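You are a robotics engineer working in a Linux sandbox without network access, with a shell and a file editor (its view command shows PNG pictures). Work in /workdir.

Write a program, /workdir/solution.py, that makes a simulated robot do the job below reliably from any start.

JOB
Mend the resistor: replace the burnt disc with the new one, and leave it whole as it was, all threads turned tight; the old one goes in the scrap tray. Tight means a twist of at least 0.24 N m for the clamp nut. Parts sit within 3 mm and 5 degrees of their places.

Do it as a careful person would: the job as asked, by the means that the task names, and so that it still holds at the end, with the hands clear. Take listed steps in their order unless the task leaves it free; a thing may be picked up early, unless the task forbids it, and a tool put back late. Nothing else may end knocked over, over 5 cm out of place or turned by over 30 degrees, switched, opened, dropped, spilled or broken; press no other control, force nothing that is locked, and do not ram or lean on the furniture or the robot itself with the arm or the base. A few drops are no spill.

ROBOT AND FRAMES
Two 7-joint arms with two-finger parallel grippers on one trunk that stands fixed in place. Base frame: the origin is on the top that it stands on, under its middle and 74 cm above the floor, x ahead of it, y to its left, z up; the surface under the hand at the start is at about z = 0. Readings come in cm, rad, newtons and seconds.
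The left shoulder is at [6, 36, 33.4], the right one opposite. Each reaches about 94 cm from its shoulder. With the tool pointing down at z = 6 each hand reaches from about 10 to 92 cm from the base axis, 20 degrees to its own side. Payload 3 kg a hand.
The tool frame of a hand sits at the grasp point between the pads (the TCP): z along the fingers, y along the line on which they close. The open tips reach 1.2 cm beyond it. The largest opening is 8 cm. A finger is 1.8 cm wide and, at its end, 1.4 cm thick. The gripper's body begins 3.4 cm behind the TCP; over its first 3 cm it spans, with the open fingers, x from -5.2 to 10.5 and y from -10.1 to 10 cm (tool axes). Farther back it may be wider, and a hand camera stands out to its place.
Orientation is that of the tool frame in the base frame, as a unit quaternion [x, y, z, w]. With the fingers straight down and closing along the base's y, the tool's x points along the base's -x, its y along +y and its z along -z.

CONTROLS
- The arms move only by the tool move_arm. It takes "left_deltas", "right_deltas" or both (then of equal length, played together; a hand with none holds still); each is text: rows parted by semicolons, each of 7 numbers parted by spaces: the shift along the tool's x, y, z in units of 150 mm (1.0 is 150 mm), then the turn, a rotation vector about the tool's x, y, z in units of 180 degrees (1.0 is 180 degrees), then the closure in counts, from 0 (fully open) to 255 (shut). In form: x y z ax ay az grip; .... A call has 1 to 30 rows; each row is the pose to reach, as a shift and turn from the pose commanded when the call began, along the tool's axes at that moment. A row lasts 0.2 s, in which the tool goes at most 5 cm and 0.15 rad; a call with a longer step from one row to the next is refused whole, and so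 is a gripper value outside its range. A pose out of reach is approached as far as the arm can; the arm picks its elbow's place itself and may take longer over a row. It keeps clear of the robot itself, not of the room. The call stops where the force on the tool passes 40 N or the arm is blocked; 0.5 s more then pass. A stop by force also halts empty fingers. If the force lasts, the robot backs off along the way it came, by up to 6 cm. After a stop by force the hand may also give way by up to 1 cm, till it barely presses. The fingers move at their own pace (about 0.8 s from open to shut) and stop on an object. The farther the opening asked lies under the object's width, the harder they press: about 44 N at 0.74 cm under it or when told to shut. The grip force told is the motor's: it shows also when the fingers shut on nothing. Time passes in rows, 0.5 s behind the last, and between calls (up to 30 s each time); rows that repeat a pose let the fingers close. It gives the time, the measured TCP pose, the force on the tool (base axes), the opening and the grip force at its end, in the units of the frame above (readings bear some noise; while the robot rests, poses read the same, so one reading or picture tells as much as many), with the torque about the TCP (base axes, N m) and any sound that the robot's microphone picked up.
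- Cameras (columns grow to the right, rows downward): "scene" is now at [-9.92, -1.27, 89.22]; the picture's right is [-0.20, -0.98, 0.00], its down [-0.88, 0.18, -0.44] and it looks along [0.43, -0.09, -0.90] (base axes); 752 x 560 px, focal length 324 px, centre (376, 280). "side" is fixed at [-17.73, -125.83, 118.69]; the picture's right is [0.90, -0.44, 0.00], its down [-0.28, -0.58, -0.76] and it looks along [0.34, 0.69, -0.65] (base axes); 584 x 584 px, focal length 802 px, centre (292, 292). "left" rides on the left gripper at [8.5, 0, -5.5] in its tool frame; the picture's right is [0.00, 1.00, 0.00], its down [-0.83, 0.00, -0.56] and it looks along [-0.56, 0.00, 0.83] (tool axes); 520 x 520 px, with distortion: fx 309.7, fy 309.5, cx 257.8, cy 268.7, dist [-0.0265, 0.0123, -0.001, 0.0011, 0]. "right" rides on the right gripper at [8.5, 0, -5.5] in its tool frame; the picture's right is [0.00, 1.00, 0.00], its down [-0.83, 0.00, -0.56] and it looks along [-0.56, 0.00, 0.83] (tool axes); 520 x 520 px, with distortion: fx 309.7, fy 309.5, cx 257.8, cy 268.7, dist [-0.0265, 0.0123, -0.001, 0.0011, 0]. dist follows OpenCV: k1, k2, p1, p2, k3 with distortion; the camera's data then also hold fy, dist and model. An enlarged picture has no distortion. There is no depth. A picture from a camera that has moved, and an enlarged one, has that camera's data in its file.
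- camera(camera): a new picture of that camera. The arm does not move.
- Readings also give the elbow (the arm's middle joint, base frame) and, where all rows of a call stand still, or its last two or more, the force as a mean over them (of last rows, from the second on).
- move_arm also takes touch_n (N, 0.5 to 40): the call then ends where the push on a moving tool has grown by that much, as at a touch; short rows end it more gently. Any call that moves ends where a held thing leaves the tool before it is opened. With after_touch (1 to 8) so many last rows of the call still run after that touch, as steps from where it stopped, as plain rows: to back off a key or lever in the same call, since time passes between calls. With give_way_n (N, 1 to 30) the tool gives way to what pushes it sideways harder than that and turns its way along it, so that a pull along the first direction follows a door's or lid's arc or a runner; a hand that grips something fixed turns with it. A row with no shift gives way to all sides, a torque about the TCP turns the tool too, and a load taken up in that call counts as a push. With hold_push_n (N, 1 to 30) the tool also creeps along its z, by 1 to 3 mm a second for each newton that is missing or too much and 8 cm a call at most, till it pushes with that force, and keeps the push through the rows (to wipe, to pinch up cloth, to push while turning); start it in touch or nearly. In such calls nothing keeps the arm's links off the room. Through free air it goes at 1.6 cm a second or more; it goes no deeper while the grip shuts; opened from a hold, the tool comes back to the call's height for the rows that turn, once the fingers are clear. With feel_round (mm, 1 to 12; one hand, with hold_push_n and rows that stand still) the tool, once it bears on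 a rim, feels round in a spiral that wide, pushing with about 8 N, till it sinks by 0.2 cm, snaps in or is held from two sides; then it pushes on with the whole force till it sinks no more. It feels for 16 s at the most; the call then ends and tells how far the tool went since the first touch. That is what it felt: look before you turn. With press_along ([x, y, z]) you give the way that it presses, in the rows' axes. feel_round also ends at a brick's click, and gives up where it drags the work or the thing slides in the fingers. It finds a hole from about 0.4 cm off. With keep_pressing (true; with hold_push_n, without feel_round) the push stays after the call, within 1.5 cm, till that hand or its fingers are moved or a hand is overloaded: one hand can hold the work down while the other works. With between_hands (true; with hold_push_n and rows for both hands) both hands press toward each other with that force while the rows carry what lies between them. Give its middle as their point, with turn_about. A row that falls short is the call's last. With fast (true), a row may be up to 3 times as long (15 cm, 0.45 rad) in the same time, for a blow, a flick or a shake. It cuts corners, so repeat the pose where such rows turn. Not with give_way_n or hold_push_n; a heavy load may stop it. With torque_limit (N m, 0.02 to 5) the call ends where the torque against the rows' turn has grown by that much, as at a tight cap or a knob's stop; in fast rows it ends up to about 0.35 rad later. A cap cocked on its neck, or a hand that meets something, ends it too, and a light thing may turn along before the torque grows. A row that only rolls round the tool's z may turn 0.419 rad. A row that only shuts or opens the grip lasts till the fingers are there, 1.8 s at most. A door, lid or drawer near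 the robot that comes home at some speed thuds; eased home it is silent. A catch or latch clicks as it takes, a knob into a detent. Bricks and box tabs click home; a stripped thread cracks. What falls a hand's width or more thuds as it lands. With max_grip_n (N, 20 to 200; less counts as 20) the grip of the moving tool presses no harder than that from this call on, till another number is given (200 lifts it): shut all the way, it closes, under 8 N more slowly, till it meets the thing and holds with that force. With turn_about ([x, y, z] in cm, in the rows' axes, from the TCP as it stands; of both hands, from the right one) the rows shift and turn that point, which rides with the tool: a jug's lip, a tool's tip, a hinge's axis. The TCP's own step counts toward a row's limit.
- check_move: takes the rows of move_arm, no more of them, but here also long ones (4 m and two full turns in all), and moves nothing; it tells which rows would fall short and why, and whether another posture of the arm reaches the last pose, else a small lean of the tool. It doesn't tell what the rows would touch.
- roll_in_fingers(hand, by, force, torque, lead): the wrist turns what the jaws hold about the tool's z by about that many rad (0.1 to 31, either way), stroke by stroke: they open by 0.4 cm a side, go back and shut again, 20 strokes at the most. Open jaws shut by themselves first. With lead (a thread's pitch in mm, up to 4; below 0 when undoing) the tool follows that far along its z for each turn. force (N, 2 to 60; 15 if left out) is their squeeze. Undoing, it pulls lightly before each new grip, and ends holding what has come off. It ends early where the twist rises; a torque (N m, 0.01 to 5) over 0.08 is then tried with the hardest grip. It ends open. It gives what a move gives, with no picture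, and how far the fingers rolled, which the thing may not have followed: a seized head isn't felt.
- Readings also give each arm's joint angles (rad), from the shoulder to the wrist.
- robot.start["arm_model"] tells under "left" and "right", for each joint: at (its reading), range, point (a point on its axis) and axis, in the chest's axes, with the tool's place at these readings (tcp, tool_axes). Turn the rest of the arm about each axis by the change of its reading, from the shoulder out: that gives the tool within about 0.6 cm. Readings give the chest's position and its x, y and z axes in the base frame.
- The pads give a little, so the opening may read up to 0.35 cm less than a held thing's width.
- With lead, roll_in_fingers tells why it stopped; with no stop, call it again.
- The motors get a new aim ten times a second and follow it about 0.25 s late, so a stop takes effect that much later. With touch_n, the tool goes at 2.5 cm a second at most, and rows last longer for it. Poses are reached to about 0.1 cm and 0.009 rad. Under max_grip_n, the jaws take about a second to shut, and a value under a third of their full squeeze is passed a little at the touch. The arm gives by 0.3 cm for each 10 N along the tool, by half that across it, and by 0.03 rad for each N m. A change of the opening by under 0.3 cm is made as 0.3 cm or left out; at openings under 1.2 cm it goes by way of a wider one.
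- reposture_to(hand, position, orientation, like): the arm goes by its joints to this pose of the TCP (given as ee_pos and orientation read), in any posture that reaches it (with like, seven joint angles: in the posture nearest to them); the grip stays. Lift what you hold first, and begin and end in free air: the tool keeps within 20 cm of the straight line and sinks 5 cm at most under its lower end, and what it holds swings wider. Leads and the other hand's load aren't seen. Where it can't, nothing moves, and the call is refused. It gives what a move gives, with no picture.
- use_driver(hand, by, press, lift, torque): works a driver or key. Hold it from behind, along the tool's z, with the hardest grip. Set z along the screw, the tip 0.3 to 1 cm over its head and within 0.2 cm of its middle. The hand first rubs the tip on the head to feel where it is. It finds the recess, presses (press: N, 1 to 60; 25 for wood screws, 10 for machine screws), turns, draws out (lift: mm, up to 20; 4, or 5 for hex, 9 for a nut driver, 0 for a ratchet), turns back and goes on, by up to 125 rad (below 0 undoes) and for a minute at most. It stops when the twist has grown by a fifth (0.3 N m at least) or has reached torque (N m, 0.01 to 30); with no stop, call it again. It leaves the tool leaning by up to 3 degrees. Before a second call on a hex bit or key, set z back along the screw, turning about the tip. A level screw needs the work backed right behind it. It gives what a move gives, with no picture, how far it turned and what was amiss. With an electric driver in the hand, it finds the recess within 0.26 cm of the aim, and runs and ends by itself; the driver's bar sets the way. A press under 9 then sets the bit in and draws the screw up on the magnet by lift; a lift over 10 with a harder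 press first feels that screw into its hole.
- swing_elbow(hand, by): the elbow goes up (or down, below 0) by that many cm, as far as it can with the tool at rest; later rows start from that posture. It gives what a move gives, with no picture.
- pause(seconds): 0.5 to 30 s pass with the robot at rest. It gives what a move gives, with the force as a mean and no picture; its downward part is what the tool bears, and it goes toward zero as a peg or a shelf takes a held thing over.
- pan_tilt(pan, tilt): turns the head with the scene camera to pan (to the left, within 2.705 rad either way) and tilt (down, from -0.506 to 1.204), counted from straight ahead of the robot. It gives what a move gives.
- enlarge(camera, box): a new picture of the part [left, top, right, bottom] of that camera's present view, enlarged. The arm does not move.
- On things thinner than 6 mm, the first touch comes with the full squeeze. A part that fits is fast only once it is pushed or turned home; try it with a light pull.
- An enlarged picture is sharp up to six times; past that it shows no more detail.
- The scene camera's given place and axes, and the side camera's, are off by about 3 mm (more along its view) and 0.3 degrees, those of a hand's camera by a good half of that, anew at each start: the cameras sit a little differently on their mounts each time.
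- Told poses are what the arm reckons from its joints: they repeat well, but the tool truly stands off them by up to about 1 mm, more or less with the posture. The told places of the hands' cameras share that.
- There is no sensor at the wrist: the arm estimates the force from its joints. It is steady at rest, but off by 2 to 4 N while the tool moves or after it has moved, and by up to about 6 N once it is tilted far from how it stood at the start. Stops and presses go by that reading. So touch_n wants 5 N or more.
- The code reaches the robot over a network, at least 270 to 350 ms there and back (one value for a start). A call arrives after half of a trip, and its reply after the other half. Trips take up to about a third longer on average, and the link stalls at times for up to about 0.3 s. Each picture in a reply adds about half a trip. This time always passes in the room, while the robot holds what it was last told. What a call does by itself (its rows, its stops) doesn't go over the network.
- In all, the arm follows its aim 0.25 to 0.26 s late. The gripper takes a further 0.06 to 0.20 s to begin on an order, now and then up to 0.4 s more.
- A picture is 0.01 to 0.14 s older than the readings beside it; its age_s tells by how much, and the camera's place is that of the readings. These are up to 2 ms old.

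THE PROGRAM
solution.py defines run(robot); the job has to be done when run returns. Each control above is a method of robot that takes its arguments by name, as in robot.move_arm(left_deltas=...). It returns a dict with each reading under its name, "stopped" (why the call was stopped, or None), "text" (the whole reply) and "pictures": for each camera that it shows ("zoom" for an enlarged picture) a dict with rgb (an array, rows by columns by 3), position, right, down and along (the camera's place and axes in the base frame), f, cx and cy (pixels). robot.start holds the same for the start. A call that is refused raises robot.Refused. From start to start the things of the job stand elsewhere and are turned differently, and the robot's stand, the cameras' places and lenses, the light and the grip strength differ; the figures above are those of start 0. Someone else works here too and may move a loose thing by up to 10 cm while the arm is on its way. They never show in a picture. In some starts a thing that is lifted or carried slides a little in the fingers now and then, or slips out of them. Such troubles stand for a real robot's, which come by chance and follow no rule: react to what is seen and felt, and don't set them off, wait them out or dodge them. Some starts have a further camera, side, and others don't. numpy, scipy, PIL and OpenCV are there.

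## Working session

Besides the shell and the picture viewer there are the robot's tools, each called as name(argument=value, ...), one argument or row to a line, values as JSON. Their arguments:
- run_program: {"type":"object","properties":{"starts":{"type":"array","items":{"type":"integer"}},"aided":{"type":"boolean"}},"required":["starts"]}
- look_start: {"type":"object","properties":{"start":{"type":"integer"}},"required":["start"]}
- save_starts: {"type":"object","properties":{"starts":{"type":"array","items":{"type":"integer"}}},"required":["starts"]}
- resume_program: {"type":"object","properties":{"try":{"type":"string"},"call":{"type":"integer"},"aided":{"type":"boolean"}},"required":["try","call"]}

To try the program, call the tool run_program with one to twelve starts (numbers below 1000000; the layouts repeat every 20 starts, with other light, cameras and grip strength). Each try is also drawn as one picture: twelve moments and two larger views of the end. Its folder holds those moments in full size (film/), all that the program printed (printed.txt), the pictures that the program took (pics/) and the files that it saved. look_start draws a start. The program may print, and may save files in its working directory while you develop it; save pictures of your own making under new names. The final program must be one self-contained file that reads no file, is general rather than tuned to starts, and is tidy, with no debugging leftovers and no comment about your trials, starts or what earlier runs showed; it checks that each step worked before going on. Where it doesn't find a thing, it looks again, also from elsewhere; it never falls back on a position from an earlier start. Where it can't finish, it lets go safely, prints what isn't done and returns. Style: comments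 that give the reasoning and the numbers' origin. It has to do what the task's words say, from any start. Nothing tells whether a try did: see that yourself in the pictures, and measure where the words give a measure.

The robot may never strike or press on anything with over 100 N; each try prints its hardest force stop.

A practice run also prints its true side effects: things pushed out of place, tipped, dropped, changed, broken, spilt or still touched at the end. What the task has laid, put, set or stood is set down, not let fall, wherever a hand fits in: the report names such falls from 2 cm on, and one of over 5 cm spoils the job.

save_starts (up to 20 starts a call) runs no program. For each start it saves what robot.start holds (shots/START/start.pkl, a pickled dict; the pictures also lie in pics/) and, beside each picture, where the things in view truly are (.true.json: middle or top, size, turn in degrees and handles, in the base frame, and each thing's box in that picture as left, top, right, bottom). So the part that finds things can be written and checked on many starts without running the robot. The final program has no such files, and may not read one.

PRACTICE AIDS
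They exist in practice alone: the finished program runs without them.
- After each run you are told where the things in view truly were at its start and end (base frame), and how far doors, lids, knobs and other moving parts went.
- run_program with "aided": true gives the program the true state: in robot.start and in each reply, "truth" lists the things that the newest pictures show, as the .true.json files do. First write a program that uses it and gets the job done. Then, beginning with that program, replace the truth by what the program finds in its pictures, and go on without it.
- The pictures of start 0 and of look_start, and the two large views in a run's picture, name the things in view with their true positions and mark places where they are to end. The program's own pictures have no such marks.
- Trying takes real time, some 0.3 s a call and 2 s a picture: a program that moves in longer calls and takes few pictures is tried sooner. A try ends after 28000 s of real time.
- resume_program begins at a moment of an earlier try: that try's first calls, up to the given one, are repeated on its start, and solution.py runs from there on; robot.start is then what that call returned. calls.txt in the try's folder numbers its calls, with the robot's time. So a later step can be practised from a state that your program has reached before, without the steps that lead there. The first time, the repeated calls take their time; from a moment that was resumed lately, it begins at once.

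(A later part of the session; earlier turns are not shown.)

run_program(
  starts=[320,321,322,323,324,325,326,327,328,329],
)

```text
start 320: the program ran to its end; ended at 591 s after 331 calls; force stops 0; side effects: none; picture: runs/072_start320/film.png
truly, at the start (base frame, cm): blue disc middle [31.0, -5.5, 6.1], turned -90.0 degrees; cooling fin middle [31.0, -5.5, 7.9], turned -90.0 degrees; new disc middle [33.5, 28.3, 1.5], turned 18.0 degrees; cooling fin middle [31.0, -5.5, 11.5], turned -90.0 degrees; blue disc middle [31.0, -5.5, 13.3], turned -90.0 degrees; brass pressure plate middle [31.0, -5.5, 15.0], turned -90.0 degrees; clamp nut middle [31.0, -5.5, 16.5], turned -90.0 degrees; burnt disc middle [31.0, -5.5, 9.7], turned -90.0 degrees; pulse scrap top [33.0, -34.5, 0.4], turned -90.0 degrees; leaflet middle [58.9, -15.3, 13.3], turned -86.0 degrees; scrap tray middle [33.0, -34.5, 1.5], turned -90.0 degrees; resistor foot middle [31.0, -5.5, 8.5], turned -90.0 degrees
truly, at the end (base frame, cm): blue disc middle [30.9, -5.3, 6.1], turned -92.0 degrees; cooling fin middle [30.9, -5.3, 7.9], turned -92.0 degrees; new disc middle [30.9, -5.3, 9.7], turned 16.0 degrees; cooling fin middle [30.9, -5.4, 11.5], turned 44.0 degrees; blue disc middle [30.9, -5.3, 13.3], turned -92.0 degrees; brass pressure plate middle [30.9, -5.3, 15.0], turned 72.0 degrees; clamp nut middle [30.9, -5.4, 16.5], turned -158.0 degrees; burnt disc middle [34.4, -34.2, 1.5], turned 150.0 degrees; pulse scrap top [33.0, -34.5, 0.4], turned -90.0 degrees
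The resistor is mended, and the burnt disc is in the scrap tray.

start 321: the program ran to its end; ended at 618 s after 320 calls; force stops 0; side effects: none; picture: runs/072_start321/film.png
truly, at the start (base frame, cm): blue disc middle [31.0, -10.5, 6.1], turned -90.0 degrees; cooling fin middle [31.0, -10.5, 7.9], turned -90.0 degrees; new disc middle [20.8, 7.2, 1.5], turned -10.0 degrees; cooling fin middle [31.0, -10.5, 11.5], turned -90.0 degrees; blue disc middle [31.0, -10.5, 13.3], turned -90.0 degrees; brass pressure plate middle [31.0, -10.5, 15.0], turned -90.0 degrees; clamp nut middle [31.0, -10.5, 16.5], turned -90.0 degrees; burnt disc middle [31.0, -10.5, 9.7], turned -90.0 degrees; pulse scrap top [33.0, -39.5, 0.4], turned -90.0 degrees; leaflet middle [54.8, -6.7, 13.3], turned -91.0 degrees; scrap tray middle [33.0, -39.5, 1.5], turned -90.0 degrees
truly, at the end (base frame, cm): blue disc middle [31.0, -10.5, 6.1], turned -90.0 degrees; cooling fin middle [31.0, -10.5, 7.9], turned -90.0 degrees; new disc middle [30.9, -10.4, 9.7], turned -10.0 degrees; cooling fin middle [30.9, -10.5, 11.5], turned 0.0 degrees; blue disc middle [31.0, -10.4, 13.3], turned 14.0 degrees; brass pressure plate middle [31.0, -10.4, 15.0], turned -88.0 degrees; clamp nut middle [31.0, -10.5, 16.5], turned -151.0 degrees; burnt disc middle [32.7, -39.5, 1.5], turned -151.0 degrees; pulse scrap top [33.0, -39.5, 0.4], turned -90.0 degrees
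The resistor is mended, and the burnt disc is in the scrap tray.

start 322: the program ran to its end; ended at 635 s after 342 calls; force stops 0; side effects: none; picture: runs/072_start322/film.png
truly, at the start (base frame, cm): blue disc middle [26.0, -5.5, 6.1], turned -90.0 degrees; cooling fin middle [26.0, -5.5, 7.9], turned -90.0 degrees; new disc middle [19.2, 22.8, 1.5], turned 30.0 degrees; cooling fin middle [26.0, -5.5, 11.5], turned -90.0 degrees; blue disc middle [26.0, -5.5, 13.3], turned -90.0 degrees; brass pressure plate middle [26.0, -5.5, 15.0], turned -90.0 degrees; clamp nut middle [26.0, -5.5, 16.5], turned -90.0 degrees; burnt disc middle [26.0, -5.5, 9.7], turned -90.0 degrees; pulse scrap top [28.0, -34.5, 0.4], turned -90.0 degrees; leaflet middle [52.5, -15.7, 13.3], turned -76.0 degrees
truly, at the end (base frame, cm): blue disc middle [26.0, -5.5, 6.1], turned -91.0 degrees; cooling fin middle [26.0, -5.5, 7.9], turned -91.0 degrees; new disc middle [26.0, -5.6, 9.7], turned -16.0 degrees; cooling fin middle [25.9, -5.5, 11.5], turned 89.0 degrees; blue disc middle [25.9, -5.5, 13.3], turned -92.0 degrees; brass pressure plate middle [26.0, -5.5, 15.0], turned 74.0 degrees; clamp nut middle [26.0, -5.5, 16.5], turned -139.0 degrees; burnt disc middle [28.0, -34.3, 1.5], turned -162.0 degrees; pulse scrap top [28.0, -34.5, 0.4], turned -90.0 degrees
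The resistor is mended, and the burnt disc is in the scrap tray.

start 323: the program ran to its end; ended at 622 s after 332 calls; force stops 0; side effects: none; picture: runs/072_start323/film.png
truly, at the start (base frame, cm): blue disc middle [31.0, -5.5, 6.1], turned -90.0 degrees; cooling fin middle [31.0, -5.5, 7.9], turned -90.0 degrees; new disc middle [22.0, 13.3, 1.5], turned -30.0 degrees; cooling fin middle [31.0, -5.5, 11.5], turned -90.0 degrees; blue disc middle [31.0, -5.5, 13.3], turned -90.0 degrees; brass pressure plate middle [31.0, -5.5, 15.0], turned -90.0 degrees; clamp nut middle [31.0, -5.5, 16.5], turned -90.0 degrees; burnt disc middle [31.0, -5.5, 9.7], turned -90.0 degrees; pulse scrap top [33.0, -34.5, 0.4], turned -90.0 degrees; leaflet middle [56.2, -4.7, 13.3], turned -94.0 degrees; scrap tray middle [33.0, -34.5, 1.5], turned -90.0 degrees
truly, at the end (base frame, cm): blue disc middle [31.0, -5.5, 6.1], turned -90.0 degrees; cooling fin middle [31.0, -5.5, 7.9], turned -90.0 degrees; new disc middle [31.0, -5.6, 9.7], turned -31.0 degrees; cooling fin middle [31.0, -5.5, 11.5], turned -75.0 degrees; blue disc middle [31.1, -5.5, 13.3], turned -91.0 degrees; brass pressure plate middle [31.0, -5.5, 15.0], turned -4.0 degrees; clamp nut middle [31.0, -5.5, 16.5], turned -99.0 degrees; burnt disc middle [32.8, -34.6, 1.5], turned -105.0 degrees; pulse scrap top [33.0, -34.5, 0.4], turned -90.0 degrees
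Setback: the arm fell short of a pose.
The resistor is mended, and the burnt disc is in the scrap tray.

start 324: the program ran to its end; ended at 594 s after 337 calls; force stops 0; side effects: none; picture: runs/072_start324/film.png
truly, at the start (base frame, cm): blue disc middle [31.0, -0.5, 6.1], turned -90.0 degrees; cooling fin middle [31.0, -0.5, 7.9], turned -90.0 degrees; new disc middle [26.2, 24.8, 1.5], turned -33.0 degrees; cooling fin middle [31.0, -0.5, 11.5], turned -90.0 degrees; blue disc middle [31.0, -0.5, 13.3], turned -90.0 degrees; brass pressure plate middle [31.0, -0.5, 15.0], turned -90.0 degrees; clamp nut middle [31.0, -0.5, 16.5], turned -90.0 degrees; burnt disc middle [31.0, -0.5, 9.7], turned -90.0 degrees; pulse scrap top [33.0, -29.5, 0.4], turned -90.0 degrees; leaflet middle [55.8, 1.8, 13.3], turned -86.0 degrees
truly, at the end (base frame, cm): blue disc middle [31.0, -0.4, 6.1], turned -92.0 degrees; cooling fin middle [31.0, -0.4, 7.9], turned -92.0 degrees; new disc middle [31.0, -0.5, 9.7], turned -31.0 degrees; cooling fin middle [31.0, -0.4, 11.5], turned 8.0 degrees; blue disc middle [31.1, -0.4, 13.3], turned 133.0 degrees; brass pressure plate middle [31.0, -0.4, 15.0], turned -75.0 degrees; clamp nut middle [31.0, -0.4, 16.5], turned 122.0 degrees; burnt disc middle [32.9, -29.5, 1.5], turned -172.0 degrees; pulse scrap top [33.0, -29.5, 0.4], turned -90.0 degrees
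The resistor is mended, and the burnt disc is in the scrap tray.

start 325: the program ran to its end; ended at 641 s after 359 calls; force stops 0; side effects: none; picture: runs/072_start325/film.png
truly, at the start (base frame, cm): blue disc middle [31.0, -0.5, 6.1], turned -90.0 degrees; cooling fin middle [31.0, -0.5, 7.9], turned -90.0 degrees; new disc middle [27.9, 29.7, 1.5], turned 11.0 degrees; cooling fin middle [31.0, -0.5, 11.5], turned -90.0 degrees; blue disc middle [31.0, -0.5, 13.3], turned -90.0 degrees; brass pressure plate middle [31.0, -0.5, 15.0], turned -90.0 degrees; clamp nut middle [31.0, -0.5, 16.5], turned -90.0 degrees; burnt disc middle [31.0, -0.5, 9.7], turned -90.0 degrees; pulse scrap top [33.0, -29.5, 0.4], turned -90.0 degrees; leaflet middle [57.2, -1.4, 13.3], turned -79.0 degrees
truly, at the end (base frame, cm): blue disc middle [31.0, -0.5, 6.1], turned -90.0 degrees; cooling fin middle [31.0, -0.5, 7.9], turned -90.0 degrees; new disc middle [31.1, -0.5, 9.7], turned 10.0 degrees; cooling fin middle [31.0, -0.5, 11.5], turned -120.0 degrees; blue disc middle [31.0, -0.5, 13.3], turned -90.0 degrees; brass pressure plate middle [31.0, -0.5, 15.0], turned -72.0 degrees; clamp nut middle [31.0, -0.5, 16.5], turned 119.0 degrees; burnt disc middle [33.0, -29.7, 1.5], turned -151.0 degrees; pulse scrap top [33.0, -29.5, 0.4], turned -90.0 degrees
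The resistor is mended, and the burnt disc is in the scrap tray.

start 326: the program ran to its end; ended at 691 s after 384 calls; force stops 0; side effects: none; picture: runs/072_start326/film.png
truly, at the start (base frame, cm): blue disc middle [31.0, 4.5, 6.1], turned -90.0 degrees; cooling fin middle [31.0, 4.5, 7.9], turned -90.0 degrees; new disc middle [42.2, 25.6, 1.5], turned 34.0 degrees; cooling fin middle [31.0, 4.5, 11.5], turned -90.0 degrees; blue disc middle [31.0, 4.5, 13.3], turned -90.0 degrees; brass pressure plate middle [31.0, 4.5, 15.0], turned -90.0 degrees; clamp nut middle [31.0, 4.5, 16.5], turned -90.0 degrees; burnt disc middle [31.0, 4.5, 9.7], turned -90.0 degrees; pulse scrap top [33.0, -24.5, 0.4], turned -90.0 degrees; leaflet middle [55.5, -7.3, 13.3], turned -97.0 degrees; spares dish middle [42.2, 25.6, 0.8], turned -56.0 degrees; scrap tray middle [33.0, -24.5, 1.5], turned -90.0 degrees
truly, at the end (base frame, cm): blue disc middle [31.1, 4.6, 6.1], turned -91.0 degrees; cooling fin middle [31.1, 4.6, 7.9], turned -91.0 degrees; new disc middle [31.1, 4.6, 9.7], turned 32.0 degrees; cooling fin middle [31.0, 4.7, 11.5], turned 47.0 degrees; blue disc middle [31.1, 4.6, 13.3], turned -52.0 degrees; brass pressure plate middle [31.1, 4.6, 15.0], turned -137.0 degrees; clamp nut middle [31.0, 4.6, 16.5], turned -101.0 degrees; burnt disc middle [33.0, -24.3, 1.5], turned -122.0 degrees; pulse scrap top [33.0, -24.5, 0.4], turned -90.0 degrees
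Setback: the part slipped out of the fingers.
Setback: the part slipped out of the fingers.
Setback: the part slipped out of the fingers.
The resistor is mended, and the burnt disc is in the scrap tray.

start 327: the program ran to its end; ended at 651 s after 355 calls; force stops 0; side effects: none; picture: runs/072_start327/film.png
truly, at the start (base frame, cm): blue disc middle [26.0, -0.5, 6.1], turned -90.0 degrees; cooling fin middle [26.0, -0.5, 7.9], turned -90.0 degrees; new disc middle [23.2, 16.5, 1.5], turned -25.0 degrees; cooling fin middle [26.0, -0.5, 11.5], turned -90.0 degrees; blue disc middle [26.0, -0.5, 13.3], turned -90.0 degrees; brass pressure plate middle [26.0, -0.5, 15.0], turned -90.0 degrees; clamp nut middle [26.0, -0.5, 16.5], turned -90.0 degrees; burnt disc middle [26.0, -0.5, 9.7], turned -90.0 degrees; pulse scrap top [28.0, -29.5, 0.4], turned -90.0 degrees; leaflet middle [51.6, -3.3, 13.3], turned -105.0 degrees; scrap tray middle [28.0, -29.5, 1.5], turned -90.0 degrees; spares dish middle [23.2, 16.5, 0.8], turned -115.0 degrees
truly, at the end (base frame, cm): blue disc middle [26.1, -0.4, 6.1], turned -90.0 degrees; cooling fin middle [26.1, -0.4, 7.9], turned -90.0 degrees; new disc middle [26.1, -0.4, 9.7], turned -25.0 degrees; cooling fin middle [26.1, -0.4, 11.5], turned -90.0 degrees; blue disc middle [26.0, -0.4, 13.3], turned -135.0 degrees; brass pressure plate middle [26.0, -0.4, 15.0], turned -108.0 degrees; clamp nut middle [26.1, -0.4, 16.5], turned -110.0 degrees; burnt disc middle [27.7, -29.7, 1.5], turned -180.0 degrees; pulse scrap top [28.0, -29.5, 0.4], turned -90.0 degrees
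Setback: the top disc is not where it was.
The resistor is mended, and the burnt disc is in the scrap tray.

start 328: the program ran to its end; ended at 601 s after 331 calls; force stops 0; side effects: none; picture: runs/072_start328/film.png
truly, at the start (base frame, cm): blue disc middle [26.0, 4.5, 6.1], turned -90.0 degrees; cooling fin middle [26.0, 4.5, 7.9], turned -90.0 degrees; new disc middle [25.9, 23.1, 1.5], turned 12.0 degrees; cooling fin middle [26.0, 4.5, 11.5], turned -90.0 degrees; blue disc middle [26.0, 4.5, 13.3], turned -90.0 degrees; brass pressure plate middle [26.0, 4.5, 15.0], turned -90.0 degrees; clamp nut middle [26.0, 4.5, 16.5], turned -90.0 degrees; burnt disc middle [26.0, 4.5, 9.7], turned -90.0 degrees; pulse scrap top [28.0, -24.5, 0.4], turned -90.0 degrees; leaflet middle [56.3, 3.8, 13.3], turned -93.0 degrees; scrap tray middle [28.0, -24.5, 1.5], turned -90.0 degrees
truly, at the end (base frame, cm): blue disc middle [25.9, 4.5, 6.1], turned -90.0 degrees; cooling fin middle [25.9, 4.5, 7.9], turned -90.0 degrees; new disc middle [26.0, 4.5, 9.7], turned 12.0 degrees; cooling fin middle [25.9, 4.5, 11.5], turned 107.0 degrees; blue disc middle [25.9, 4.5, 13.3], turned -89.0 degrees; brass pressure plate middle [25.9, 4.5, 15.0], turned -106.0 degrees; clamp nut middle [26.0, 4.5, 16.5], turned 178.0 degrees; burnt disc middle [27.6, -24.8, 1.5], turned -29.0 degrees; pulse scrap top [28.0, -24.5, 0.4], turned -90.0 degrees
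The resistor is mended, and the burnt disc is in the scrap tray.

start 329: the program ran to its end; ended at 654 s after 373 calls; force stops 0; side effects: none; picture: runs/072_start329/film.png
truly, at the start (base frame, cm): blue disc middle [26.0, -0.5, 6.1], turned -90.0 degrees; cooling fin middle [26.0, -0.5, 7.9], turned -90.0 degrees; new disc middle [26.5, 19.7, 1.5], turned -20.0 degrees; cooling fin middle [26.0, -0.5, 11.5], turned -90.0 degrees; blue disc middle [26.0, -0.5, 13.3], turned -90.0 degrees; brass pressure plate middle [26.0, -0.5, 15.0], turned -90.0 degrees; clamp nut middle [26.0, -0.5, 16.5], turned -90.0 degrees; burnt disc middle [26.0, -0.5, 9.7], turned -90.0 degrees; pulse scrap top [28.0, -29.5, 0.4], turned -90.0 degrees; leaflet middle [49.9, -11.1, 13.3], turned -89.0 degrees
truly, at the end (base frame, cm): blue disc middle [26.0, -0.5, 6.1], turned -91.0 degrees; cooling fin middle [26.0, -0.5, 7.9], turned -91.0 degrees; new disc middle [26.1, -0.5, 9.7], turned -17.0 degrees; cooling fin middle [26.1, -0.5, 11.5], turned 43.0 degrees; blue disc middle [26.1, -0.5, 13.3], turned 178.0 degrees; brass pressure plate middle [26.0, -0.5, 15.0], turned -91.0 degrees; clamp nut middle [26.0, -0.5, 16.5], turned 138.0 degrees; burnt disc middle [29.2, -29.5, 1.5], turned 135.0 degrees; pulse scrap top [28.0, -29.5, 0.4], turned -90.0 degrees
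Setback: the arm fell short of a pose.
The resistor is mended, and the burnt disc is in the scrap tray.
```

run_program(
  starts=[330,331,332,333,334,335,336,337,338,339],
)

```text
start 330: the program ran to its end; ended at 599 s after 328 calls; force stops 0; side effects: none; picture: runs/073_start330/film.png
truly, at the start (base frame, cm): blue disc middle [31.0, -0.5, 6.1], turned -90.0 degrees; cooling fin middle [31.0, -0.5, 7.9], turned -90.0 degrees; new disc middle [22.3, 28.9, 1.5], turned -30.0 degrees; cooling fin middle [31.0, -0.5, 11.5], turned -90.0 degrees; blue disc middle [31.0, -0.5, 13.3], turned -90.0 degrees; brass pressure plate middle [31.0, -0.5, 15.0], turned -90.0 degrees; clamp nut middle [31.0, -0.5, 16.5], turned -90.0 degrees; burnt disc middle [31.0, -0.5, 9.7], turned -90.0 degrees; pulse scrap top [33.0, -29.5, 0.4], turned -90.0 degrees; leaflet middle [57.8, 4.7, 13.3], turned -83.0 degrees
truly, at the end (base frame, cm): blue disc middle [31.2, -0.5, 6.1], turned -91.0 degrees; cooling fin middle [31.2, -0.5, 7.9], turned -91.0 degrees; new disc middle [31.2, -0.5, 9.7], turned -31.0 degrees; cooling fin middle [31.2, -0.5, 11.5], turned -121.0 degrees; blue disc middle [31.2, -0.5, 13.3], turned -91.0 degrees; brass pressure plate middle [31.2, -0.4, 15.0], turned -72.0 degrees; clamp nut middle [31.2, -0.5, 16.5], turned 136.0 degrees; burnt disc middle [32.9, -29.5, 1.5], turned -165.0 degrees; pulse scrap top [33.0, -29.5, 0.4], turned -90.0 degrees
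The resistor is mended, and the burnt disc is in the scrap tray.

start 331: the program ran to its end; ended at 652 s after 372 calls; force stops 0; side effects: none; picture: runs/073_start331/film.png
truly, at the start (base frame, cm): blue disc middle [31.0, -5.5, 6.1], turned -90.0 degrees; cooling fin middle [31.0, -5.5, 7.9], turned -90.0 degrees; new disc middle [19.9, 21.0, 1.5], turned -28.0 degrees; cooling fin middle [31.0, -5.5, 11.5], turned -90.0 degrees; blue disc middle [31.0, -5.5, 13.3], turned -90.0 degrees; brass pressure plate middle [31.0, -5.5, 15.0], turned -90.0 degrees; clamp nut middle [31.0, -5.5, 16.5], turned -90.0 degrees; burnt disc middle [31.0, -5.5, 9.7], turned -90.0 degrees; pulse scrap top [33.0, -34.5, 0.4], turned -90.0 degrees; leaflet middle [54.9, -16.6, 13.3], turned -100.0 degrees; scrap tray middle [33.0, -34.5, 1.5], turned -90.0 degrees
truly, at the end (base frame, cm): blue disc middle [31.1, -5.6, 6.1], turned -90.0 degrees; cooling fin middle [31.1, -5.5, 7.9], turned -90.0 degrees; new disc middle [31.1, -5.6, 9.7], turned -33.0 degrees; cooling fin middle [31.1, -5.5, 11.5], turned -107.0 degrees; blue disc middle [31.1, -5.6, 13.3], turned -87.0 degrees; brass pressure plate middle [31.1, -5.6, 15.0], turned 25.0 degrees; clamp nut middle [31.1, -5.5, 16.5], turned -103.0 degrees; burnt disc middle [31.7, -33.8, 1.5], turned -94.0 degrees; pulse scrap top [33.0, -34.5, 0.4], turned -90.0 degrees
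Setback: the part slipped out of the fingers.
Setback: the fingers did not get round the top disc.
Setback: the top disc is not where it was.
The resistor is mended, and the burnt disc is in the scrap tray.

start 332: the program ran to its end; ended at 578 s after 324 calls; force stops 0; side effects: none; picture: runs/073_start332/film.png
truly, at the start (base frame, cm): blue disc middle [31.0, -5.5, 6.1], turned -90.0 degrees; cooling fin middle [31.0, -5.5, 7.9], turned -90.0 degrees; new disc middle [35.1, 17.8, 1.5], turned 14.0 degrees; cooling fin middle [31.0, -5.5, 11.5], turned -90.0 degrees; blue disc middle [31.0, -5.5, 13.3], turned -90.0 degrees; brass pressure plate middle [31.0, -5.5, 15.0], turned -90.0 degrees; clamp nut middle [31.0, -5.5, 16.5], turned -90.0 degrees; burnt disc middle [31.0, -5.5, 9.7], turned -90.0 degrees; pulse scrap top [33.0, -34.5, 0.4], turned -90.0 degrees; leaflet middle [59.5, -10.2, 13.3], turned -94.0 degrees; scrap tray middle [33.0, -34.5, 1.5], turned -90.0 degrees; spares dish middle [35.1, 17.8, 0.8], turned -76.0 degrees; resistor foot middle [31.0, -5.5, 8.5], turned -90.0 degrees
truly, at the end (base frame, cm): blue disc middle [31.1, -5.5, 6.1], turned -91.0 degrees; cooling fin middle [31.1, -5.5, 7.9], turned -91.0 degrees; new disc middle [31.1, -5.5, 9.7], turned 14.0 degrees; cooling fin middle [31.1, -5.5, 11.5], turned -91.0 degrees; blue disc middle [31.2, -5.4, 13.3], turned -91.0 degrees; brass pressure plate middle [31.2, -5.5, 15.0], turned -91.0 degrees; clamp nut middle [31.1, -5.5, 16.5], turned 104.0 degrees; burnt disc middle [34.2, -34.4, 1.5], turned 149.0 degrees; pulse scrap top [33.0, -34.5, 0.4], turned -90.0 degrees
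The resistor is mended, and the burnt disc is in the scrap tray.

start 333: the program ran to its end; ended at 674 s after 449 calls; force stops 0; side effects: none; picture: runs/073_start333/film.png
truly, at the start (base frame, cm): blue disc middle [26.0, 4.5, 6.1], turned -90.0 degrees; cooling fin middle [26.0, 4.5, 7.9], turned -90.0 degrees; new disc middle [34.8, 36.5, 1.5], turned -1.0 degrees; cooling fin middle [26.0, 4.5, 11.5], turned -90.0 degrees; blue disc middle [26.0, 4.5, 13.3], turned -90.0 degrees; brass pressure plate middle [26.0, 4.5, 15.0], turned -90.0 degrees; clamp nut middle [26.0, 4.5, 16.5], turned -90.0 degrees; burnt disc middle [26.0, 4.5, 9.7], turned -90.0 degrees; pulse scrap top [28.0, -24.5, 0.4], turned -90.0 degrees; leaflet middle [52.6, -1.1, 13.3], turned -97.0 degrees
truly, at the end (base frame, cm): blue disc middle [26.0, 4.5, 6.1], turned -90.0 degrees; cooling fin middle [26.0, 4.5, 7.9], turned -90.0 degrees; new disc middle [26.0, 4.6, 9.7], turned -4.0 degrees; cooling fin middle [26.0, 4.6, 11.5], turned 78.0 degrees; blue disc middle [26.0, 4.6, 13.3], turned -89.0 degrees; brass pressure plate middle [26.1, 4.6, 15.0], turned -83.0 degrees; clamp nut middle [26.0, 4.6, 16.5], turned 12.0 degrees; burnt disc middle [28.2, -24.2, 1.5], turned 162.0 degrees; pulse scrap top [28.0, -24.5, 0.4], turned -90.0 degrees
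Setback: the arm fell short of a pose.
The resistor is mended, and the burnt disc is in the scrap tray.

start 334: the program ran to its end; ended at 610 s after 336 calls; force stops 0; side effects: none; picture: runs/073_start334/film.png
truly, at the start (base frame, cm): blue disc middle [31.0, -0.5, 6.1], turned -90.0 degrees; cooling fin middle [31.0, -0.5, 7.9], turned -90.0 degrees; new disc middle [22.6, 25.6, 1.5], turned 32.0 degrees; cooling fin middle [31.0, -0.5, 11.5], turned -90.0 degrees; blue disc middle [31.0, -0.5, 13.3], turned -90.0 degrees; brass pressure plate middle [31.0, -0.5, 15.0], turned -90.0 degrees; clamp nut middle [31.0, -0.5, 16.5], turned -90.0 degrees; burnt disc middle [31.0, -0.5, 9.7], turned -90.0 degrees; pulse scrap top [33.0, -29.5, 0.4], turned -90.0 degrees; leaflet middle [54.6, -0.1, 13.3], turned -78.0 degrees; resistor foot middle [31.0, -0.5, 8.5], turned -90.0 degrees; spares dish middle [22.6, 25.6, 0.8], turned -58.0 degrees; scrap tray middle [33.0, -29.5, 1.5], turned -90.0 degrees
truly, at the end (base frame, cm): blue disc middle [31.1, -0.5, 6.1], turned -90.0 degrees; cooling fin middle [31.1, -0.5, 7.9], turned -90.0 degrees; new disc middle [31.0, -0.5, 9.7], turned 31.0 degrees; cooling fin middle [31.1, -0.5, 11.5], turned -120.0 degrees; blue disc middle [31.1, -0.5, 13.3], turned -88.0 degrees; brass pressure plate middle [31.1, -0.5, 15.0], turned -76.0 degrees; clamp nut middle [31.1, -0.5, 16.5], turned 132.0 degrees; burnt disc middle [33.1, -29.6, 1.5], turned -178.0 degrees; pulse scrap top [33.0, -29.5, 0.4], turned -90.0 degrees
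The resistor is mended, and the burnt disc is in the scrap tray.

start 335: the program ran to its end; ended at 562 s after 326 calls; force stops 0; side effects: none; picture: runs/073_start335/film.png
truly, at the start (base frame, cm): blue disc middle [31.0, -0.5, 6.1], turned -90.0 degrees; cooling fin middle [31.0, -0.5, 7.9], turned -90.0 degrees; new disc middle [41.3, 26.5, 1.5], turned -1.0 degrees; cooling fin middle [31.0, -0.5, 11.5], turned -90.0 degrees; blue disc middle [31.0, -0.5, 13.3], turned -90.0 degrees; brass pressure plate middle [31.0, -0.5, 15.0], turned -90.0 degrees; clamp nut middle [31.0, -0.5, 16.5], turned -90.0 degrees; burnt disc middle [31.0, -0.5, 9.7], turned -90.0 degrees; pulse scrap top [33.0, -29.5, 0.4], turned -90.0 degrees; leaflet middle [61.9, -7.2, 13.3], turned -89.0 degrees; spares dish middle [41.3, 26.5, 0.8], turned -91.0 degrees
truly, at the end (base frame, cm): blue disc middle [31.2, -0.3, 6.1], turned -92.0 degrees; cooling fin middle [31.2, -0.3, 7.9], turned -92.0 degrees; new disc middle [31.2, -0.3, 9.7], turned 0.0 degrees; cooling fin middle [31.2, -0.3, 11.5], turned 149.0 degrees; blue disc middle [31.2, -0.2, 13.3], turned -93.0 degrees; brass pressure plate middle [31.2, -0.2, 15.0], turned -76.0 degrees; clamp nut middle [31.2, -0.3, 16.5], turned 135.0 degrees; burnt disc middle [32.9, -29.2, 1.5], turned -60.0 degrees; pulse scrap top [33.0, -29.5, 0.4], turned -90.0 degrees
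The resistor is mended, and the burnt disc is in the scrap tray.

start 336: the program ran to its end; ended at 609 s after 345 calls; force stops 0; side effects: none; picture: runs/073_start336/film.png
truly, at the start (base frame, cm): blue disc middle [31.0, -5.5, 6.1], turned -90.0 degrees; cooling fin middle [31.0, -5.5, 7.9], turned -90.0 degrees; new disc middle [30.1, 22.1, 1.5], turned 31.0 degrees; cooling fin middle [31.0, -5.5, 11.5], turned -90.0 degrees; blue disc middle [31.0, -5.5, 13.3], turned -90.0 degrees; brass pressure plate middle [31.0, -5.5, 15.0], turned -90.0 degrees; clamp nut middle [31.0, -5.5, 16.5], turned -90.0 degrees; burnt disc middle [31.0, -5.5, 9.7], turned -90.0 degrees; pulse scrap top [33.0, -34.5, 0.4], turned -90.0 degrees; leaflet middle [59.5, -9.2, 13.3], turned -91.0 degrees; scrap tray middle [33.0, -34.5, 1.5], turned -90.0 degrees
truly, at the end (base frame, cm): blue disc middle [31.3, -5.5, 6.1], turned -92.0 degrees; cooling fin middle [31.3, -5.5, 7.9], turned -92.0 degrees; new disc middle [31.3, -5.6, 9.7], turned 32.0 degrees; cooling fin middle [31.3, -5.6, 11.5], turned 5.0 degrees; blue disc middle [31.3, -5.6, 13.3], turned -92.0 degrees; brass pressure plate middle [31.3, -5.6, 15.0], turned -91.0 degrees; clamp nut middle [31.2, -5.6, 16.5], turned 54.0 degrees; burnt disc middle [32.7, -34.6, 1.5], turned -49.0 degrees; pulse scrap top [33.0, -34.5, 0.4], turned -90.0 degrees
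Setback: the part slipped out of the fingers.
The resistor is mended, and the burnt disc is in the scrap tray.

start 337: the program ran to its end; ended at 629 s after 341 calls; force stops 0; side effects: none; picture: runs/073_start337/film.png
truly, at the start (base frame, cm): blue disc middle [31.0, -5.5, 6.1], turned -90.0 degrees; cooling fin middle [31.0, -5.5, 7.9], turned -90.0 degrees; new disc middle [27.3, 23.6, 1.5], turned -3.0 degrees; cooling fin middle [31.0, -5.5, 11.5], turned -90.0 degrees; blue disc middle [31.0, -5.5, 13.3], turned -90.0 degrees; brass pressure plate middle [31.0, -5.5, 15.0], turned -90.0 degrees; clamp nut middle [31.0, -5.5, 16.5], turned -90.0 degrees; burnt disc middle [31.0, -5.5, 9.7], turned -90.0 degrees; pulse scrap top [33.0, -34.5, 0.4], turned -90.0 degrees; leaflet middle [54.1, -11.7, 13.3], turned -90.0 degrees; scrap tray middle [33.0, -34.5, 1.5], turned -90.0 degrees; resistor foot middle [31.0, -5.5, 8.5], turned -90.0 degrees
truly, at the end (base frame, cm): blue disc middle [31.2, -5.2, 6.1], turned -94.0 degrees; cooling fin middle [31.2, -5.2, 7.9], turned -94.0 degrees; new disc middle [31.2, -5.2, 9.7], turned -7.0 degrees; cooling fin middle [31.2, -5.2, 11.5], turned -95.0 degrees; blue disc middle [31.2, -5.2, 13.3], turned -94.0 degrees; brass pressure plate middle [31.2, -5.2, 15.0], turned -65.0 degrees; clamp nut middle [31.2, -5.2, 16.5], turned -135.0 degrees; burnt disc middle [32.1, -35.7, 1.5], turned -136.0 degrees; pulse scrap top [33.0, -34.5, 0.4], turned -90.0 degrees
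The resistor is mended, and the burnt disc is in the scrap tray.

start 338: the program ran to its end; ended at 585 s after 336 calls; force stops 0; side effects: none; picture: runs/073_start338/film.png
truly, at the start (base frame, cm): blue disc middle [31.0, -0.5, 6.1], turned -90.0 degrees; cooling fin middle [31.0, -0.5, 7.9], turned -90.0 degrees; new disc middle [23.8, 30.2, 1.5], turned 32.0 degrees; cooling fin middle [31.0, -0.5, 11.5], turned -90.0 degrees; blue disc middle [31.0, -0.5, 13.3], turned -90.0 degrees; brass pressure plate middle [31.0, -0.5, 15.0], turned -90.0 degrees; clamp nut middle [31.0, -0.5, 16.5], turned -90.0 degrees; burnt disc middle [31.0, -0.5, 9.7], turned -90.0 degrees; pulse scrap top [33.0, -29.5, 0.4], turned -90.0 degrees; leaflet middle [56.8, 3.8, 13.3], turned -93.0 degrees
truly, at the end (base frame, cm): blue disc middle [31.2, -0.5, 6.1], turned -91.0 degrees; cooling fin middle [31.2, -0.5, 7.9], turned -91.0 degrees; new disc middle [31.2, -0.6, 9.7], turned 30.0 degrees; cooling fin middle [31.3, -0.5, 11.5], turned -122.0 degrees; blue disc middle [31.2, -0.5, 13.3], turned -91.0 degrees; brass pressure plate middle [31.2, -0.6, 15.0], turned -81.0 degrees; clamp nut middle [31.2, -0.5, 16.5], turned 121.0 degrees; burnt disc middle [33.1, -29.5, 1.5], turned -149.0 degrees; pulse scrap top [33.0, -29.5, 0.4], turned -90.0 degrees
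The resistor is mended, and the burnt disc is in the scrap tray.

start 339: the program ran to its end; ended at 626 s after 338 calls; force stops 0; side effects: none; picture: runs/073_start339/film.png
truly, at the start (base frame, cm): blue disc middle [21.0, 4.5, 6.1], turned -90.0 degrees; cooling fin middle [21.0, 4.5, 7.9], turned -90.0 degrees; new disc middle [23.0, 32.2, 1.5], turned -32.0 degrees; cooling fin middle [21.0, 4.5, 11.5], turned -90.0 degrees; blue disc middle [21.0, 4.5, 13.3], turned -90.0 degrees; brass pressure plate middle [21.0, 4.5, 15.0], turned -90.0 degrees; clamp nut middle [21.0, 4.5, 16.5], turned -90.0 degrees; burnt disc middle [21.0, 4.5, 9.7], turned -90.0 degrees; pulse scrap top [23.0, -24.5, 0.4], turned -90.0 degrees; leaflet middle [51.5, 6.4, 13.3], turned -90.0 degrees
truly, at the end (base frame, cm): blue disc middle [20.9, 4.5, 6.1], turned -90.0 degrees; cooling fin middle [20.9, 4.5, 7.9], turned -90.0 degrees; new disc middle [21.0, 4.5, 9.7], turned -29.0 degrees; cooling fin middle [21.0, 4.5, 11.5], turned -134.0 degrees; blue disc middle [21.0, 4.6, 13.3], turned -96.0 degrees; brass pressure plate middle [20.9, 4.5, 15.0], turned -100.0 degrees; clamp nut middle [21.0, 4.5, 16.5], turned 5.0 degrees; burnt disc middle [22.8, -24.7, 1.5], turned -55.0 degrees; pulse scrap top [23.0, -24.5, 0.4], turned -90.0 degrees
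Setback: the part slipped out of the fingers.
The resistor is mended, and the burnt disc is in the scrap tray.
```

View /workdir/runs/072_start326/film.png

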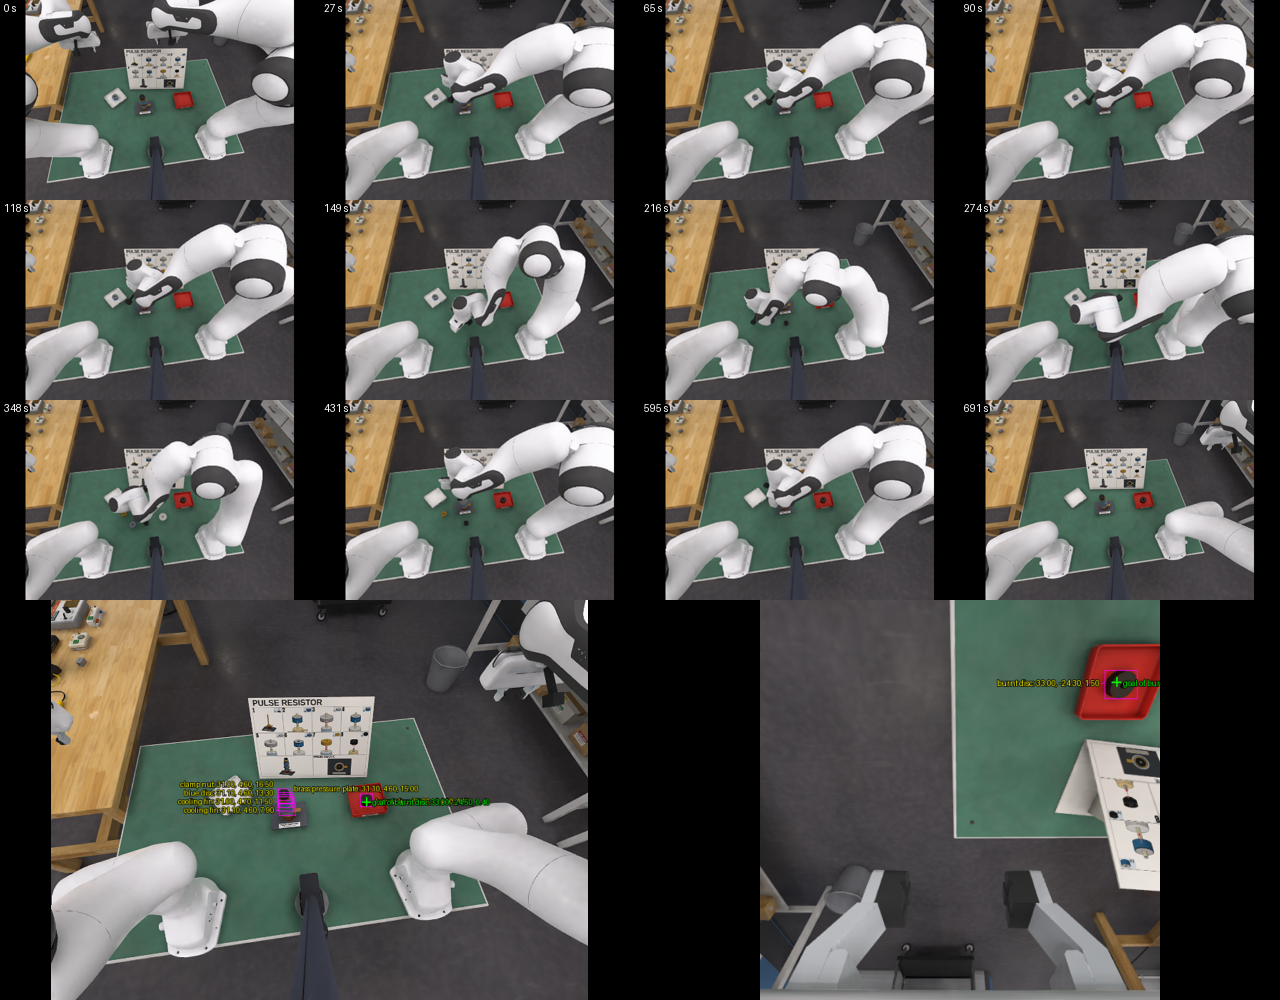

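```bash
cd /workdir && md5sum solution.py runs/07[23]_*/solution.py | awk '{print $1}' | sort | uniq -c; awk 'length>100' solution.py | wc -l; grep -c -i -E "truth|pickle|debug|_Proxy" solution.py; grep -H Setback runs/07[23]_*/printed.txt | sed 's/runs\/...._*//; s/\/printed.txt//'; grep -l "is mended" runs/07[23]_*/printed.txt | wc -l
```

```text
     21 3163ffb049a1b262eeeff14f91daf28e
0
0
start323:Setback: the arm fell short of a pose.
start326:Setback: the part slipped out of the fingers.
start326:Setback: the part slipped out of the fingers.
start326:Setback: the part slipped out of the fingers.
start327:Setback: the top disc is not where it was.
start329:Setback: the arm fell short of a pose.
start331:Setback: the part slipped out of the fingers.
start331:Setback: the fingers did not get round the top disc.
start331:Setback: the top disc is not where it was.
start333:Setback: the arm fell short of a pose.
start336:Setback: the part slipped out of the fingers.
start339:Setback: the part slipped out of the fingers.
20
```

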